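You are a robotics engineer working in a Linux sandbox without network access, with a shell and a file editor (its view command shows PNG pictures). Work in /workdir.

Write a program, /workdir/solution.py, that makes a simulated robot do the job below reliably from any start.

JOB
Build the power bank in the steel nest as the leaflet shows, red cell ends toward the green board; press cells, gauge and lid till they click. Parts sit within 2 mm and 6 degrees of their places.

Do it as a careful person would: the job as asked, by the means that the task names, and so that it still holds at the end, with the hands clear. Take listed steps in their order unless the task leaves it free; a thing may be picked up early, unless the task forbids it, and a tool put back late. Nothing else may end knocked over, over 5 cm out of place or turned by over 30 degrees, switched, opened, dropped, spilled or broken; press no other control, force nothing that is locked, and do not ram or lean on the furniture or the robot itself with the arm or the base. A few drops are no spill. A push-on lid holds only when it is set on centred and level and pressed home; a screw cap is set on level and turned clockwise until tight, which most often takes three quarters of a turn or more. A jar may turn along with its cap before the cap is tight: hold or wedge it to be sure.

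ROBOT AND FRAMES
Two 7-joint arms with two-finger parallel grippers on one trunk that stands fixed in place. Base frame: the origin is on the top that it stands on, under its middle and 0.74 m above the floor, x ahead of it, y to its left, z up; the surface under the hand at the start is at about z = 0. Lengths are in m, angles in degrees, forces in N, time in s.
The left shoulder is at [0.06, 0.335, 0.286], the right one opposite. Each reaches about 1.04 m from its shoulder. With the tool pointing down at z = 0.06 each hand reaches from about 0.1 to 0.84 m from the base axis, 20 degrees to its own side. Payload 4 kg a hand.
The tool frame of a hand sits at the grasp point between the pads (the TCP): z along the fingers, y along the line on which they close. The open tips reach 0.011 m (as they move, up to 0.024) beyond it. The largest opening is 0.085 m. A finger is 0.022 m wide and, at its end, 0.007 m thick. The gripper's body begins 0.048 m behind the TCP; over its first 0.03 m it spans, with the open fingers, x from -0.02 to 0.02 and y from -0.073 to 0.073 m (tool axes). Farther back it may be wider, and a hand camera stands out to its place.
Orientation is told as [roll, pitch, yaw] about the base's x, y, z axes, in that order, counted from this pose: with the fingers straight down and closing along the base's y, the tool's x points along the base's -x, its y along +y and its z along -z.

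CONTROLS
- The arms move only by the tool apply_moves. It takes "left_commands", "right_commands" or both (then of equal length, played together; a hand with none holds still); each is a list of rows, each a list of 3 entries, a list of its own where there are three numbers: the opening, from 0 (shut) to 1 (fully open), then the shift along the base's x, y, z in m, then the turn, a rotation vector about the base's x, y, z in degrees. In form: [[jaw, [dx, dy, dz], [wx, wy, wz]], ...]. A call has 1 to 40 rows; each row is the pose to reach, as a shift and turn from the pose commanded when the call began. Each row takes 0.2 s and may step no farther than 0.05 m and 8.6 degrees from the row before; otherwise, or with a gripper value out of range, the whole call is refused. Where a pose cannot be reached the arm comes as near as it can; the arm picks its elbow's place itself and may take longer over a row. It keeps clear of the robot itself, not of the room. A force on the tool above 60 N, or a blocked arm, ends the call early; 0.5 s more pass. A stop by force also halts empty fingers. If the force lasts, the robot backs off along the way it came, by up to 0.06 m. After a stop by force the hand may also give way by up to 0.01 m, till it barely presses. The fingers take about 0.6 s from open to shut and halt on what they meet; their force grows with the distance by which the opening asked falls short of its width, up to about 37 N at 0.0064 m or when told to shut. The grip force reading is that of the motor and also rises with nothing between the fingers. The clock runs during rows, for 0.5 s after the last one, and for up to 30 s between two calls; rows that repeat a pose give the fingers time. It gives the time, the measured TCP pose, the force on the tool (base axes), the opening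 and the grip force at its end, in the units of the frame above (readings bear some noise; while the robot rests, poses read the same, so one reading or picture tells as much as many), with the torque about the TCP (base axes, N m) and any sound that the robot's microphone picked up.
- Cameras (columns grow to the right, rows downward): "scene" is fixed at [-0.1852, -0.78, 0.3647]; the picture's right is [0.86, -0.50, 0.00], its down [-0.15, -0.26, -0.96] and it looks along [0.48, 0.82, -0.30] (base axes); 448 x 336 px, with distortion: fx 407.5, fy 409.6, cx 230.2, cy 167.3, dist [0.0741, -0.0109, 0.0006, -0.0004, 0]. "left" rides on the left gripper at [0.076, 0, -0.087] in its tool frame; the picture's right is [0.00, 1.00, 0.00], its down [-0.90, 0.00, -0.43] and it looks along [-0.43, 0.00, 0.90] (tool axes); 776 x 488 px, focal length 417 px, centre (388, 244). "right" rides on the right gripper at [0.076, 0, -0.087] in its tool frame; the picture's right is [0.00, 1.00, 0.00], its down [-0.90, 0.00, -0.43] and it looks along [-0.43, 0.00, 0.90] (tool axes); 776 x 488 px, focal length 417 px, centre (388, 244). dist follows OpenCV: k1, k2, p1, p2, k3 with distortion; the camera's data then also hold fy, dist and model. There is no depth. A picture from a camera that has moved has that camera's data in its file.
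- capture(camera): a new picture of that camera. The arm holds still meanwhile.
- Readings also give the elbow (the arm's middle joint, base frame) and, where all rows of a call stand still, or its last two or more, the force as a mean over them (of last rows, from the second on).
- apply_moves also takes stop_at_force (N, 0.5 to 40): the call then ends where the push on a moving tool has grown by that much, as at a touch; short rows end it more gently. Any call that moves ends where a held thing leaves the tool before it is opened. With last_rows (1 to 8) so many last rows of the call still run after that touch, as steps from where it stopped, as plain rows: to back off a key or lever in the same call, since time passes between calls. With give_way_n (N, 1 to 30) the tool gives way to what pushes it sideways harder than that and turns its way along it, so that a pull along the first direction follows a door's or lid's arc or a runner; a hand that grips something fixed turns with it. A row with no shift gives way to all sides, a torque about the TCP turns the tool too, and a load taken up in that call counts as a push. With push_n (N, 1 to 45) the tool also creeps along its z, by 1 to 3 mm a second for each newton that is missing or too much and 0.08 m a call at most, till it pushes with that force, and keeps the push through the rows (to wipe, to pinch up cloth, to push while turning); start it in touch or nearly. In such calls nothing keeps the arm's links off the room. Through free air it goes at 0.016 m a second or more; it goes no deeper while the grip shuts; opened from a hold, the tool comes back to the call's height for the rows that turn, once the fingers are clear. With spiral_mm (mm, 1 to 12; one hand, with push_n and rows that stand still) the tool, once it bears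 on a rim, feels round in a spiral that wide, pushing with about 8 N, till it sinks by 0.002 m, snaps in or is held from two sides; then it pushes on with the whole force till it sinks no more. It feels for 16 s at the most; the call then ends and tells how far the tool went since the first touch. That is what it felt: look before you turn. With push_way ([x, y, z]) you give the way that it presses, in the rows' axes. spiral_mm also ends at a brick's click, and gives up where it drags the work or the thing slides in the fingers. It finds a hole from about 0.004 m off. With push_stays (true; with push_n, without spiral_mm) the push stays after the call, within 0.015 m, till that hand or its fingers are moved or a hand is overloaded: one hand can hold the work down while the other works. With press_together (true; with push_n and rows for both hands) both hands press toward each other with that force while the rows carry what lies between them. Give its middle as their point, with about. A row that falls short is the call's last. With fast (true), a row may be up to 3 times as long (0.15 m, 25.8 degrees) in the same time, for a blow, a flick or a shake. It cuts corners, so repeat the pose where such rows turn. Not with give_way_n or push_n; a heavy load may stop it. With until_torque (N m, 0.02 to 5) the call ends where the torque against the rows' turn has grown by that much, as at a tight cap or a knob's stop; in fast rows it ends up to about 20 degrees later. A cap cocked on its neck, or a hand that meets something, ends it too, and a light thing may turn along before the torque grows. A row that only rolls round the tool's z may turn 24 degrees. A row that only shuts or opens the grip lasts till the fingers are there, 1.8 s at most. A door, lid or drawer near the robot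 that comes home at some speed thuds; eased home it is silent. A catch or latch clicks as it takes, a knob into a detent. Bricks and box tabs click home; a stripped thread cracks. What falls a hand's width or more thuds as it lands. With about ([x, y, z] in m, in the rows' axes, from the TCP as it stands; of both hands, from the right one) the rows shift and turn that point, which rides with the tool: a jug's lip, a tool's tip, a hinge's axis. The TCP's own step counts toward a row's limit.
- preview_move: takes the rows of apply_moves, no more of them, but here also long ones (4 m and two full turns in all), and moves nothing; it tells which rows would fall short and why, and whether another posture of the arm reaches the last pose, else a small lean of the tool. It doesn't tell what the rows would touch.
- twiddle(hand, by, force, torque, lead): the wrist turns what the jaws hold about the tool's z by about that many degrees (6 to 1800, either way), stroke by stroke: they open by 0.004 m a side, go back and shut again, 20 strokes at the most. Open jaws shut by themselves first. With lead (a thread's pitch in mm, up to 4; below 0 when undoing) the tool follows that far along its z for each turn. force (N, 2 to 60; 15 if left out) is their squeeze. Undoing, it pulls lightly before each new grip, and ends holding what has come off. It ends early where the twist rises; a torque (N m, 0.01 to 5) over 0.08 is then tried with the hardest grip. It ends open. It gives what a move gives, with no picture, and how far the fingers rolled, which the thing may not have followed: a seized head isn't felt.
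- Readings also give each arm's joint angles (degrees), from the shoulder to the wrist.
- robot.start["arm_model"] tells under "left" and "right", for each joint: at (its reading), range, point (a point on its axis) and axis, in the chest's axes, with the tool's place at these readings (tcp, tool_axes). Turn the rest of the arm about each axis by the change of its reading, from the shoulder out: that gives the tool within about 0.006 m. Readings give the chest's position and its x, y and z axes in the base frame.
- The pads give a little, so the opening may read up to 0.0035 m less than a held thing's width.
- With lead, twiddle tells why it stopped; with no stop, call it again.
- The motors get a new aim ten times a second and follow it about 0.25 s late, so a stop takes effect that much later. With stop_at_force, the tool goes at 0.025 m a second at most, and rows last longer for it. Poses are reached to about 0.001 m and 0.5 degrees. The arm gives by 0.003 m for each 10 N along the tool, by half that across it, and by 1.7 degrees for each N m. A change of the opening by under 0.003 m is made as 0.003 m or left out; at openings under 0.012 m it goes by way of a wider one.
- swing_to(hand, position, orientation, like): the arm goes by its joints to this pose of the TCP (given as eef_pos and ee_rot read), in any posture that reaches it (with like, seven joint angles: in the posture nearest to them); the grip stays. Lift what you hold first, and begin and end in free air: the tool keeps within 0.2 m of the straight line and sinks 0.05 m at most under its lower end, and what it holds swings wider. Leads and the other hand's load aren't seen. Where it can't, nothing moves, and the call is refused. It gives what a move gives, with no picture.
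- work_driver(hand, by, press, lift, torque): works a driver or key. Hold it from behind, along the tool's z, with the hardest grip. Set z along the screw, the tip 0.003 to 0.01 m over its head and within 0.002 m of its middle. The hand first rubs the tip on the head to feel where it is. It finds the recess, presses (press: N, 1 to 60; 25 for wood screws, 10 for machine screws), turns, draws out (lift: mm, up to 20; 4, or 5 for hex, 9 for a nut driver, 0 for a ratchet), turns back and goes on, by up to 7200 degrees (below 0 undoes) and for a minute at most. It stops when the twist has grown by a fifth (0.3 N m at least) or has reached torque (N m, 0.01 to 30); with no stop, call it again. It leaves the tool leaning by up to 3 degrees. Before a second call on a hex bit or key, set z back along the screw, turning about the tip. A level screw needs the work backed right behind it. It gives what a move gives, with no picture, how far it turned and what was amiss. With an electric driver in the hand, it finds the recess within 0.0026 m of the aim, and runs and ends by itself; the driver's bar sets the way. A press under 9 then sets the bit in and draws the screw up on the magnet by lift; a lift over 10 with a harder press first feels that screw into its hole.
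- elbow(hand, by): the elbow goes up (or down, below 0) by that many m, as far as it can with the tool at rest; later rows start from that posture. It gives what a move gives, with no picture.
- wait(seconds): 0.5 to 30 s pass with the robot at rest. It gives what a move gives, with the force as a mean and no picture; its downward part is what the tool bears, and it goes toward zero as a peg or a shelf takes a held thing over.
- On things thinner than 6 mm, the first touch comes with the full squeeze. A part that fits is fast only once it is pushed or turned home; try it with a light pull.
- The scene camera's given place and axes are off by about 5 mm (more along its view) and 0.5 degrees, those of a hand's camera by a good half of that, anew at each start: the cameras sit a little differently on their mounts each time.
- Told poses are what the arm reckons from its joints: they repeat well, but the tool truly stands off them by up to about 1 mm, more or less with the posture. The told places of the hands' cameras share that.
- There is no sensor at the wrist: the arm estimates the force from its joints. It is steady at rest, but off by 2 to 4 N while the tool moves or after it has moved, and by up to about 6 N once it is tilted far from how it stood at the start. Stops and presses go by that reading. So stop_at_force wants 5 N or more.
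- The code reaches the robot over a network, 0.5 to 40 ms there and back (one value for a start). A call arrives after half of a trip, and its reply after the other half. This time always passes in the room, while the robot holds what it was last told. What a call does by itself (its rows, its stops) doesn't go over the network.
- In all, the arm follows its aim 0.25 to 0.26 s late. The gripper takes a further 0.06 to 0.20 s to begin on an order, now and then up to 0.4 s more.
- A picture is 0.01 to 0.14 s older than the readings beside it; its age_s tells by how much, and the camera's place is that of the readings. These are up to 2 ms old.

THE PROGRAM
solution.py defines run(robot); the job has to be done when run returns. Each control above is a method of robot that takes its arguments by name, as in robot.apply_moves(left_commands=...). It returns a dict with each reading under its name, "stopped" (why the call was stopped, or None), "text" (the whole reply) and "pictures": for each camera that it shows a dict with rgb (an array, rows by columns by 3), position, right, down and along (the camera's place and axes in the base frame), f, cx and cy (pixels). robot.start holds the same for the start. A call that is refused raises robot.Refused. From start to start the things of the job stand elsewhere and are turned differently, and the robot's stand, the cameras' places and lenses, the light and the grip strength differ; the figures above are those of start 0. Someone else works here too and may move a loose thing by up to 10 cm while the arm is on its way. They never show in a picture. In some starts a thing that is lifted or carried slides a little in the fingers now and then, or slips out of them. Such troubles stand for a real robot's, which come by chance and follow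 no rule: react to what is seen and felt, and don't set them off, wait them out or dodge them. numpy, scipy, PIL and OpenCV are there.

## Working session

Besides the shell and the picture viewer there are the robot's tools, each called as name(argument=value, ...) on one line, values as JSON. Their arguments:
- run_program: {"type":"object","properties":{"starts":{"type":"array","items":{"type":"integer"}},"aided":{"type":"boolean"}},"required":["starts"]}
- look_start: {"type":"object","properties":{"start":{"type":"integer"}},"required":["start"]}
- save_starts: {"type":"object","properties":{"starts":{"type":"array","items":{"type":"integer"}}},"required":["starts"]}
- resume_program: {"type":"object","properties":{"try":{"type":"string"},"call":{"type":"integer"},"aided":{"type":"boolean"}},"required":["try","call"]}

Start 0 reads:
time: 0.0
left_eef_pos: [0.4414, 0.1275, 0.298]
left_ee_rot: [0.0, 0.0, -0.2]
left_contact_force: [0.0, 0.0, 0.0]
left_ft_torque: [0.0, 0.0, 0.0]
left_opening: 0.0851
left_grasp_force: 0.1
left_joint angles: [-0.2, 22.6, -41.0, 85.9, 15.0, 77.1, 138.2]
left_elbow: [0.218, 0.337, 0.676]
right_eef_pos: [0.4686, -0.2759, 0.2436]
right_ee_rot: [0.0, 0.0, -0.1]
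right_contact_force: [0.0, 0.0, 0.0]
right_ft_torque: [0.0, 0.0, 0.0]
right_opening: 0.0851
right_grasp_force: 0.1
right_joint angles: [-29.8, 26.9, -54.3, 96.2, 23.2, 68.9, 149.8]
right_elbow: [0.217, -0.429, 0.6639]
chest position: [-0.0, 0.0001, 0.2857]
chest axes: [[1.0, 0.0, 0.0], [0.0, 1.0, 0.0], [0.0, 0.0, 1.0]]
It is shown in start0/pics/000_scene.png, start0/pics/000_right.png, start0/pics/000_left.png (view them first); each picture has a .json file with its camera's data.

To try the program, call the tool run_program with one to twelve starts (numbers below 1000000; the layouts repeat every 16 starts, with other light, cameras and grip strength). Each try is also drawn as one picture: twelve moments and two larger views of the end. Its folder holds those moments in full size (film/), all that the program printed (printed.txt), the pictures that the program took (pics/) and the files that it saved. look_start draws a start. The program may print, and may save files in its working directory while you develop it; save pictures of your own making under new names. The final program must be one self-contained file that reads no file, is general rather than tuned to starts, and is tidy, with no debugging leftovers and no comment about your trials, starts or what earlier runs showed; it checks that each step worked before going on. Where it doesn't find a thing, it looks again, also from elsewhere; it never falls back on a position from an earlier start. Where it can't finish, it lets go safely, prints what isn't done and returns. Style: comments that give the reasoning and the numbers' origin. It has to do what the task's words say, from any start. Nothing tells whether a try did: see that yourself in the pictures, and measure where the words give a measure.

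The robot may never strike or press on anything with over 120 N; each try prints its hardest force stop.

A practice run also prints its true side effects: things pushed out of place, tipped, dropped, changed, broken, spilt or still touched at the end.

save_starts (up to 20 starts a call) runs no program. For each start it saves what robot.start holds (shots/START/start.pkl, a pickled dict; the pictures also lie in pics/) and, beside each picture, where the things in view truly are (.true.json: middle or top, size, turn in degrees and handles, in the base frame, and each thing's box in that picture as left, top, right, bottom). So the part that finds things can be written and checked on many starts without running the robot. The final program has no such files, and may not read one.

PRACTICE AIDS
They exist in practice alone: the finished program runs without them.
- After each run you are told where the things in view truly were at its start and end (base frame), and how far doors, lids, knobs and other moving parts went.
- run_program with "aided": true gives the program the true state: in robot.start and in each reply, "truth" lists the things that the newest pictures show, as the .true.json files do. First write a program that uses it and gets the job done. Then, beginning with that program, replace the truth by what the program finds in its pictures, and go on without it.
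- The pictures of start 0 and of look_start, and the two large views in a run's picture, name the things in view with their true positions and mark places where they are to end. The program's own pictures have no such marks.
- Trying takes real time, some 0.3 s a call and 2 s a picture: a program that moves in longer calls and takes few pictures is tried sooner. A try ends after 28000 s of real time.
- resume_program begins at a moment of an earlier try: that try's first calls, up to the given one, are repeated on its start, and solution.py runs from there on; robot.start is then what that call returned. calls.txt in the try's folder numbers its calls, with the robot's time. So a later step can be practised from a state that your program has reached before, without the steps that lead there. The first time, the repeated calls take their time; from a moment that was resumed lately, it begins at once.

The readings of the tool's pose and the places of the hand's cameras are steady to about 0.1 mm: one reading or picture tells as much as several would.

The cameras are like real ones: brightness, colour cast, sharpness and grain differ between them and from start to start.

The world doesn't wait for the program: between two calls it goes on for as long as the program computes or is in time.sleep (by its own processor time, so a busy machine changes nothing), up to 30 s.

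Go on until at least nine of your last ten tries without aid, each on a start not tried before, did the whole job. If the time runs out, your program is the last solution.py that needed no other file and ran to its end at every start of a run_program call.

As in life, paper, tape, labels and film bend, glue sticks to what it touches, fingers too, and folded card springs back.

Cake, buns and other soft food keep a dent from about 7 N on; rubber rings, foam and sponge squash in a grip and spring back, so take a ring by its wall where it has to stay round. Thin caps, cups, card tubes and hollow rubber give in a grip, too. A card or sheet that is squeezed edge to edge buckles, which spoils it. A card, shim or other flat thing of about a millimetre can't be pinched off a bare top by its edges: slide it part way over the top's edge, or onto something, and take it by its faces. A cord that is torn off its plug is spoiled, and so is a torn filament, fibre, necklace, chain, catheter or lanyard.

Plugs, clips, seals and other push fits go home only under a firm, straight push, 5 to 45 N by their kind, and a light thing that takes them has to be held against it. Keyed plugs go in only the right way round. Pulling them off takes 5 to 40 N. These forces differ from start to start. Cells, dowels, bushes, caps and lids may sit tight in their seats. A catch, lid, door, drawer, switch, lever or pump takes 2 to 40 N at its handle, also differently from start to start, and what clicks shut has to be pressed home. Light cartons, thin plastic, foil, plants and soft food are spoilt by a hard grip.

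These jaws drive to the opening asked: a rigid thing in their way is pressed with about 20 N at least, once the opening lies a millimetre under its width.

```bash
cd /workdir; ls -laR . | head -50; cat start0/pics/*.json; nproc; free -g; python3 -c "import cv2, numpy, scipy; print(cv2.__version__, numpy.__version__, scipy.__version__)"
```

```text
.:
total 16
drwxr-xr-x  4 agent agent 4096 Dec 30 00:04 .
drwxr-xr-x 22 root  root  4096 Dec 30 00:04 ..
drwxr-xr-x  2 agent agent 4096 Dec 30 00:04 pics
drwxr-xr-x  3 agent agent 4096 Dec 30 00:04 start0

./pics:
total 8
drwxr-xr-x 2 agent agent 4096 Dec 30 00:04 .
drwxr-xr-x 4 agent agent 4096 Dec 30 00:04 ..

./start0:
total 12
drwxr-xr-x 3 agent agent 4096 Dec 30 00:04 .
drwxr-xr-x 4 agent agent 4096 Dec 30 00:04 ..
drwxr-xr-x 2 agent agent 4096 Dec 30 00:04 pics

./start0/pics:
total 1380
drwxr-xr-x 2 agent agent   4096 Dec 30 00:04 .
drwxr-xr-x 3 agent agent   4096 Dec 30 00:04 ..
-rw-r--r-- 1 agent agent    195 Jan  1  1970 000_left.json
-rw-r--r-- 1 agent agent 620608 Jan  1  1970 000_left.png
-rw-r--r-- 1 agent agent    196 Jan  1  1970 000_right.json
-rw-r--r-- 1 agent agent 556618 Jan  1  1970 000_right.png
-rw-r--r-- 1 agent agent    274 Jan  1  1970 000_scene.json
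-rw-r--r-- 1 agent agent 209090 Jan  1  1970 000_scene.png
{"position": [0.3653, 0.1277, 0.3852], "right": [0.004, 1.0, 0.0001], "down": [0.9017, -0.0036, 0.4323], "along": [0.4323, -0.0016, -0.9017], "f": 416.7, "cx": 388.0, "cy": 244.0, "age_s": 0.031}{"position": [0.392, -0.276, 0.3305], "right": [0.0011, 1.0, -0.0003], "down": [0.9018, -0.0009, 0.4322], "along": [0.4322, -0.0006, -0.9018], "f": 416.7, "cx": 388.0, "cy": 244.0, "age_s": 0.035}{"position": [-0.1852, -0.78, 0.3647], "right": [0.8638, -0.5038, 0.0], "down": [-0.1493, -0.256, -0.9551], "along": [0.4812, 0.825, -0.2964], "f": 407.5, "cx": 230.2, "cy": 167.3, "fy": 409.6, "dist": [0.0741, -0.0109, 0.0006, -0.0004, 0], "model": "radial", "age_s": 0.03}2
               total        used        free      shared  buff/cache   available
Mem:               3           0           3           0           0           3
Swap:              0           0           0
4.12.0 2.3.5 1.16.1
```

View /workdir/start0/pics/000_scene.png

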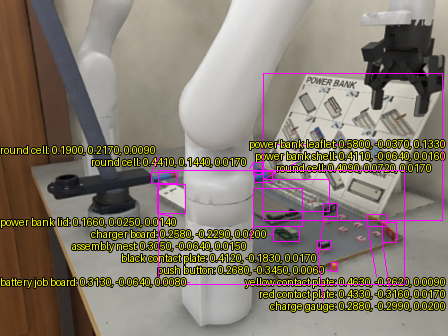

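View /workdir/start0/pics/000_right.png

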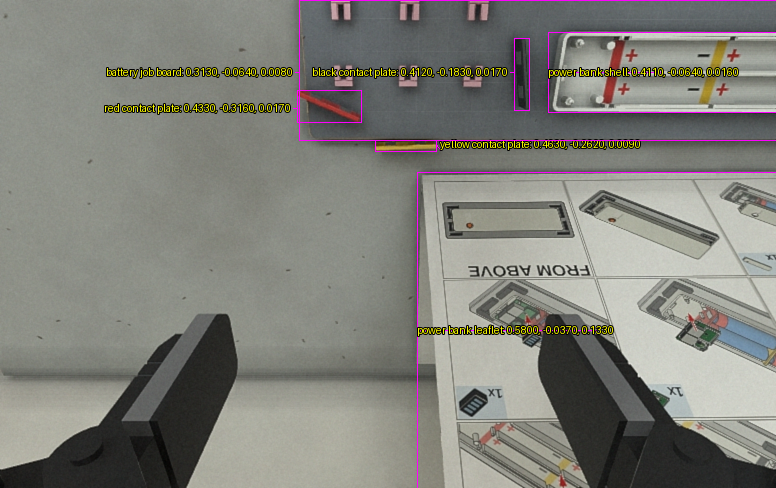

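View /workdir/start0/pics/000_left.png

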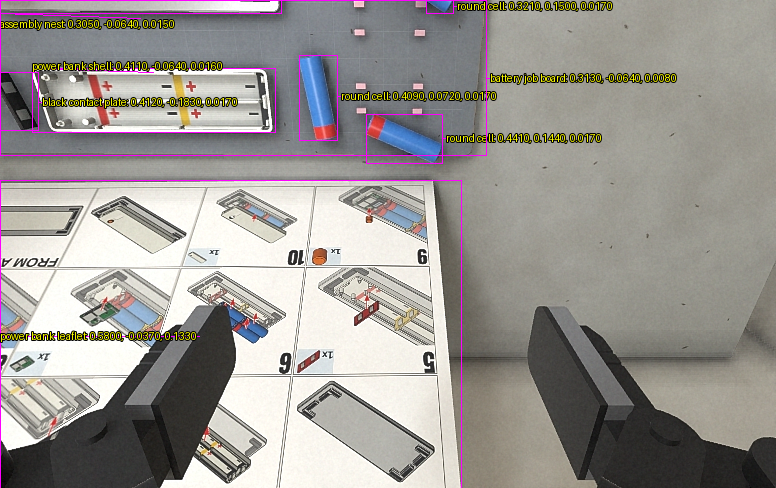

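save_starts(starts=[0,1,2,3,4,5,6,7,8,9,10,11,12,13,14,15])

```text
shots/0: start.pkl, pics/000_scene.true.json, pics/000_right.true.json, pics/000_left.true.json
shots/1: start.pkl, pics/000_scene.true.json, pics/000_right.true.json, pics/000_left.true.json
shots/2: start.pkl, pics/000_scene.true.json, pics/000_right.true.json, pics/000_left.true.json
shots/3: start.pkl, pics/000_scene.true.json, pics/000_right.true.json, pics/000_left.true.json
shots/4: start.pkl, pics/000_scene.true.json, pics/000_right.true.json, pics/000_left.true.json
shots/5: start.pkl, pics/000_scene.true.json, pics/000_right.true.json, pics/000_left.true.json
shots/6: start.pkl, pics/000_scene.true.json, pics/000_right.true.json, pics/000_left.true.json
shots/7: start.pkl, pics/000_scene.true.json, pics/000_right.true.json, pics/000_left.true.json
shots/8: start.pkl, pics/000_scene.true.json, pics/000_right.true.json, pics/000_left.true.json
shots/9: start.pkl, pics/000_scene.true.json, pics/000_right.true.json, pics/000_left.true.json
shots/10: start.pkl, pics/000_scene.true.json, pics/000_right.true.json, pics/000_left.true.json
shots/11: start.pkl, pics/000_scene.true.json, pics/000_right.true.json, pics/000_left.true.json
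shots/12: start.pkl, pics/000_scene.true.json, pics/000_right.true.json, pics/000_left.true.json
shots/13: start.pkl, pics/000_scene.true.json, pics/000_right.true.json, pics/000_left.true.json
shots/14: start.pkl, pics/000_scene.true.json, pics/000_right.true.json, pics/000_left.true.json
shots/15: start.pkl, pics/000_scene.true.json, pics/000_right.true.json, pics/000_left.true.json
```

look_start(start=1)

```text
time: 0.0
left_eef_pos: [0.4273, 0.1705, 0.3179]
left_ee_rot: [0.0, 0.0, 0.0]
left_contact_force: [0.0, 0.0, 0.0]
left_ft_torque: [0.0, 0.0, 0.0]
left_opening: 0.0853
left_grasp_force: 0.1
left_joint angles: [-4.6, 16.4, -37.2, 88.8, 10.0, 78.2, 146.5]
left_elbow: [0.1741, 0.346, 0.691]
right_eef_pos: [0.4641, -0.2837, 0.2859]
right_ee_rot: [0.2, 0.0, -0.1]
right_contact_force: [0.0, 0.0, 0.0]
right_ft_torque: [0.0, 0.0, 0.0]
right_opening: 0.0853
right_grasp_force: 0.2
right_joint angles: [-41.6, 38.9, -84.4, 91.6, 38.7, 85.1, 134.8]
right_elbow: [0.2461, -0.5099, 0.617]
chest position: [-0.0, 0.0002, 0.2857]
chest axes: [[1.0, -0.0004, 0.0], [0.0004, 1.0, 0.0], [0.0, 0.0, 1.0]]
pictures: runs/002_start1/pics/000_scene.png, runs/002_start1/pics/000_right.png, runs/002_start1/pics/000_left.png
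```

```bash
cd /workdir; cat shots/0/pics/000_scene.true.json; echo; cat shots/0/pics/000_right.true.json; echo; python3 -c "
import pickle
d=pickle.load(open('shots/0/start.pkl','rb'))
for k,v in d.items():
    if k=='pictures':
        for c,p in v.items(): print(c,{a:(b if a!='rgb' else b.shape) for a,b in p.items()})
    else: print(k,repr(v))
"
```

```text
{"time_s": 0.0, "things": [{"name": "power bank shell", "centre": [0.411, -0.064, 0.016], "size": [0.19, 0.05, 0.016], "yaw": -90.0, "tilt": 0, "foot_top_z": [0.008, 0.024], "box": [263, 179, 329, 211]}, {"name": "black contact plate", "centre": [0.412, -0.183, 0.017], "size": [0.005, 0.045, 0.017], "yaw": -78.0, "tilt": 0, "foot_top_z": [0.008, 0.025], "box": [323, 203, 337, 216]}, {"name": "yellow contact plate", "centre": [0.463, -0.262, 0.009], "size": [0.005, 0.045, 0.017], "yaw": -178.0, "tilt": 0, "foot_top_z": [0.0, 0.017], "box": [367, 214, 386, 226]}, {"name": "red contact plate", "centre": [0.433, -0.316, 0.017], "size": [0.005, 0.045, 0.017], "yaw": -23.0, "tilt": 0, "foot_top_z": [0.008, 0.025], "box": [382, 222, 396, 242]}, {"name": "charger board", "centre": [0.258, -0.229, 0.02], "size": [0.031, 0.042, 0.008], "yaw": 0.0, "tilt": 0, "foot_top_z": [0.016, 0.024], "box": [273, 226, 299, 241]}, {"name": "push button", "centre": [0.268, -0.345, 0.006], "size": [0.01, 0.01, 0.012], "yaw": 66.0, "tilt": 0, "foot_top_z": [0.0, 0.012], "box": [331, 262, 337, 271]}, {"name": "round cell", "centre": [0.441, 0.144, 0.017], "size": [0.065, 0.018, 0.018], "yaw": -113.0, "tilt": 11, "foot_top_z": [0.006, 0.028], "box": [253, 162, 262, 174]}, {"name": "round cell", "centre": [0.321, 0.15, 0.017], "size": [0.065, 0.018, 0.018], "yaw": -119.0, "tilt": 80, "foot_top_z": [0.007, 0.028]}, {"name": "round cell", "centre":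 [0.409, 0.072, 0.017], "size": [0.065, 0.018, 0.018], "yaw": 9.0, "tilt": 11, "foot_top_z": [0.006, 0.028], "box": [254, 171, 272, 182]}, {"name": "round cell", "centre": [0.19, 0.217, 0.009], "size": [0.065, 0.018, 0.018], "yaw": 1.0, "tilt": 0, "foot_top_z": [0.0, 0.018], "box": [151, 172, 177, 183]}, {"name": "charge gauge", "centre": [0.288, -0.299, 0.02], "size": [0.012, 0.02, 0.008], "yaw": -90.0, "tilt": 0, "foot_top_z": [0.016, 0.024], "box": [317, 240, 330, 249]}, {"name": "power bank lid", "centre": [0.166, 0.025, 0.014], "size": [0.19, 0.05, 0.012], "yaw": 96.0, "tilt": 13, "foot_top_z": [0.0, 0.027], "box": [157, 184, 185, 213]}, {"name": "power bank leaflet", "centre": [0.58, -0.037, 0.133], "size": [0.42, 0.193, 0.265], "yaw": -89.0, "tilt": 0, "foot_top_z": [0.0, 0.265], "box": [263, 73, 442, 220]}, {"name": "assembly nest", "centre": [0.305, -0.064, 0.015], "size": [0.22, 0.08, 0.013], "yaw": -90.0, "tilt": 0, "foot_top_z": [0.008, 0.021], "box": [253, 188, 302, 226]}, {"name": "battery job board", "centre": [0.313, -0.064, 0.008], "size": [0.54, 0.29, 0.016], "yaw": -90.0, "tilt": 0, "foot_top_z": [0.0, 0.016], "box": [158, 170, 404, 284]}]}
{"time_s": 0.0, "things": [{"name": "power bank shell", "centre": [0.411, -0.064, 0.016], "size": [0.19, 0.05, 0.016], "yaw": -90.0, "tilt": 0, "foot_top_z": [0.008, 0.024], "box": [548, 32, 776, 112]}, {"name": "black contact plate", "centre": [0.412, -0.183, 0.017], "size": [0.005, 0.045, 0.017], "yaw": -78.0, "tilt": 0, "foot_top_z": [0.008, 0.025], "box": [514, 38, 529, 110]}, {"name": "yellow contact plate", "centre": [0.463, -0.262, 0.009], "size": [0.005, 0.045, 0.017], "yaw": -178.0, "tilt": 0, "foot_top_z": [0.0, 0.017], "box": [375, 140, 436, 151]}, {"name": "red contact plate", "centre": [0.433, -0.316, 0.017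], "size": [0.005, 0.045, 0.017], "yaw": -23.0, "tilt": 0, "foot_top_z": [0.008, 0.025], "box": [297, 90, 361, 122]}, {"name": "charger board", "centre": [0.258, -0.229, 0.02], "size": [0.031, 0.042, 0.008], "yaw": 0.0, "tilt": 0, "foot_top_z": [0.016, 0.024]}, {"name": "push button", "centre": [0.268, -0.345, 0.006], "size": [0.01, 0.01, 0.012], "yaw": 66.0, "tilt": 0, "foot_top_z": [0.0, 0.012]}, {"name": "round cell", "centre": [0.441, 0.144, 0.017], "size": [0.065, 0.018, 0.018], "yaw": -113.0, "tilt": 11, "foot_top_z": [0.006, 0.028]}, {"name": "round cell", "centre": [0.321, 0.15, 0.017], "size": [0.065, 0.018, 0.018], "yaw": -119.0, "tilt": 80, "foot_top_z": [0.007, 0.028]}, {"name": "round cell", "centre": [0.409, 0.072, 0.017], "size": [0.065, 0.018, 0.018], "yaw": 9.0, "tilt": 11, "foot_top_z": [0.006, 0.028]}, {"name": "round cell", "centre": [0.19, 0.217, 0.009], "size": [0.065, 0.018, 0.018], "yaw": 1.0, "tilt": 0, "foot_top_z": [0.0, 0.018]}, {"name": "charge gauge", "centre": [0.288, -0.299, 0.02], "size": [0.012, 0.02, 0.008], "yaw": -90.0, "tilt": 0, "foot_top_z": [0.016, 0.024]}, {"name": "power bank lid", "centre": [0.166, 0.025, 0.014], "size": [0.19, 0.05, 0.012], "yaw": 96.0, "tilt": 13, "foot_top_z": [0.0, 0.027]}, {"name": "power bank leaflet", "centre": [0.58, -0.037, 0.133], "size": [0.42, 0.193, 0.265], "yaw": -89.0, "tilt": 0, "foot_top_z": [0.0, 0.265], "box": [417, 172, 776, 488]}, {"name": "assembly nest", "centre": [0.305, -0.064, 0.015], "size": [0.22, 0.08, 0.013], "yaw": -90.0, "tilt": 0, "foot_top_z": [0.008, 0.021]}, {"name": "battery job board", "centre": [0.313, -0.064, 0.008], "size": [0.54, 0.29, 0.016], "yaw": -90.0, "tilt": 0, "foot_top_z": [0.0, 0.016], "box": [299, 0, 776, 140]}]}
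stopped None
text 'time: 0.0\nleft_eef_pos: [0.4414, 0.1275, 0.298]\nleft_ee_rot: [0.0, 0.0, -0.2]\nleft_contact_force: [0.0, 0.0, 0.0]\nleft_ft_torque: [0.0, 0.0, 0.0]\nleft_opening: 0.0851\nleft_grasp_force: 0.1\nleft_joint angles: [-0.2, 22.6, -41.0, 85.9, 15.0, 77.1, 138.2]\nleft_elbow: [0.218, 0.337, 0.676]\nright_eef_pos: [0.4686, -0.2759, 0.2436]\nright_ee_rot: [0.0, 0.0, -0.1]\nright_contact_force: [0.0, 0.0, 0.0]\nright_ft_torque: [0.0, 0.0, 0.0]\nright_opening: 0.0851\nright_grasp_force: 0.1\nright_joint angles: [-29.8, 26.9, -54.3, 96.2, 23.2, 68.9, 149.8]\nright_elbow: [0.217, -0.429, 0.6639]\nchest position: [-0.0, 0.0001, 0.2857]\nchest axes: [[1.0, 0.0, 0.0], [0.0, 1.0, 0.0], [0.0, 0.0, 1.0]]'
time 0.0
left_eef_pos [0.4414, 0.1275, 0.298]
left_ee_rot [0.0, 0.0, -0.2]
left_contact_force [0.0, 0.0, 0.0]
left_ft_torque [0.0, 0.0, 0.0]
left_opening 0.0851
left_grasp_force 0.1
left_joint angles [-0.2, 22.6, -41.0, 85.9, 15.0, 77.1, 138.2]
left_elbow [0.218, 0.337, 0.676]
right_eef_pos [0.4686, -0.2759, 0.2436]
right_ee_rot [0.0, 0.0, -0.1]
right_contact_force [0.0, 0.0, 0.0]
right_ft_torque [0.0, 0.0, 0.0]
right_opening 0.0851
right_grasp_force 0.1
right_joint angles [-29.8, 26.9, -54.3, 96.2, 23.2, 68.9, 149.8]
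right_elbow [0.217, -0.429, 0.6639]
chest position [-0.0, 0.0001, 0.2857]
chest axes [[1.0, 0.0, 0.0], [0.0, 1.0, 0.0], [0.0, 0.0, 1.0]]
scene {'position': array([-0.1852, -0.78  ,  0.3647]), 'right': array([ 0.8638, -0.5038,  0.    ]), 'down': array([-0.1493, -0.256 , -0.9551]), 'along': array([ 0.4812,  0.825 , -0.2964]), 'f': 407.5, 'cx': 230.2, 'cy': 167.3, 'fy': 409.6, 'dist': array([ 0.0741, -0.0109,  0.0006, -0.0004,  0.    ]), 'model': 'radial', 'age_s': 0.03, 'rgb': (336, 448, 3)}
right {'position': array([ 0.392 , -0.276 ,  0.3305]), 'right': array([ 1.1e-03,  1.0e+00, -3.0e-04]), 'down': array([ 9.018e-01, -9.000e-04,  4.322e-01]), 'along': array([ 4.322e-01, -6.000e-04, -9.018e-01]), 'f': 416.7, 'cx': 388.0, 'cy': 244.0, 'age_s': 0.035, 'rgb': (488, 776, 3)}
left {'position': array([0.3653, 0.1277, 0.3852]), 'right': array([4.e-03, 1.e+00, 1.e-04]), 'down': array([ 0.9017, -0.0036,  0.4323]), 'along': array([ 0.4323, -0.0016, -0.9017]), 'f': 416.7, 'cx': 388.0, 'cy': 244.0, 'age_s': 0.031, 'rgb': (488, 776, 3)}
arm_model {'left': {'at': [-0.16, 22.58, -40.99, 85.91, 15.02, 77.07, 138.22], 'range': [[-175.0, 175.0], [-126.0, 126.0], [-175.0, 175.0], [2.0, 145.0], [-175.0, 175.0], [-117.0, 117.0], [-175.0, 175.0]], 'point': [[0.06, 0.33, -0.1283], [0.06, 0.3354, 0.0], [0.1407, 0.342, 0.1943], [0.2177, 0.3374, 0.3902], [0.3648, 0.1966, 0.3452], [0.4414, 0.1274, 0.3216], [0.4415, 0.1273, 0.1541]], 'axis': [[0.0, 0.0, -1.0], [-0.0028, 1.0, 0.0], [0.384, 0.0011, 0.9234], [0.6035, 0.7566, -0.2518], [0.7244, -0.6522, -0.2233], [0.6692, 0.7431, 0.0009], [0.0009, 0.0004, -1.0]], 'slides': [False, False, False, False, False, False, False], 'tcp': [0.4416, 0.1274, 0.0121], 'tool_axes': [[-1.0, 0.0039, -0.0009], [0.0039, 1.0, 0.0004], [0.0009, 0.0004, -1.0]]}, 'right': {'at':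 [-29.75, 26.86, -54.35, 96.24, 23.18, 68.93, 149.76], 'range': [[-175.0, 175.0], [-126.0, 126.0], [-175.0, 175.0], [2.0, 145.0], [-175.0, 175.0], [-117.0, 117.0], [-175.0, 175.0]], 'point': [[0.06, -0.33, -0.1283], [0.0573, -0.3347, 0.0], [0.1367, -0.3874, 0.1877], [0.217, -0.429, 0.3778], [0.3831, -0.3257, 0.3053], [0.4685, -0.2759, 0.2673], [0.4685, -0.2757, 0.0999]], 'axis': [[0.0, 0.0, 1.0], [0.4963, 0.8682, 0.0], [-0.3922, 0.2242, -0.8921], [-0.3401, 0.8658, 0.3671], [-0.807, -0.4691, 0.3588], [-0.5027, 0.8645, -0.0004], [-0.0009, 0.0, 1.0]], 'slides': [False, False, False, False, False, False, False], 'tcp': [0.4686, -0.2757, -0.0422], 'tool_axes': [[-1.0, 0.0011, -0.0009], [0.0011, 1.0, 0.0], [0.0009, 0.0, -1.0]]}}
```

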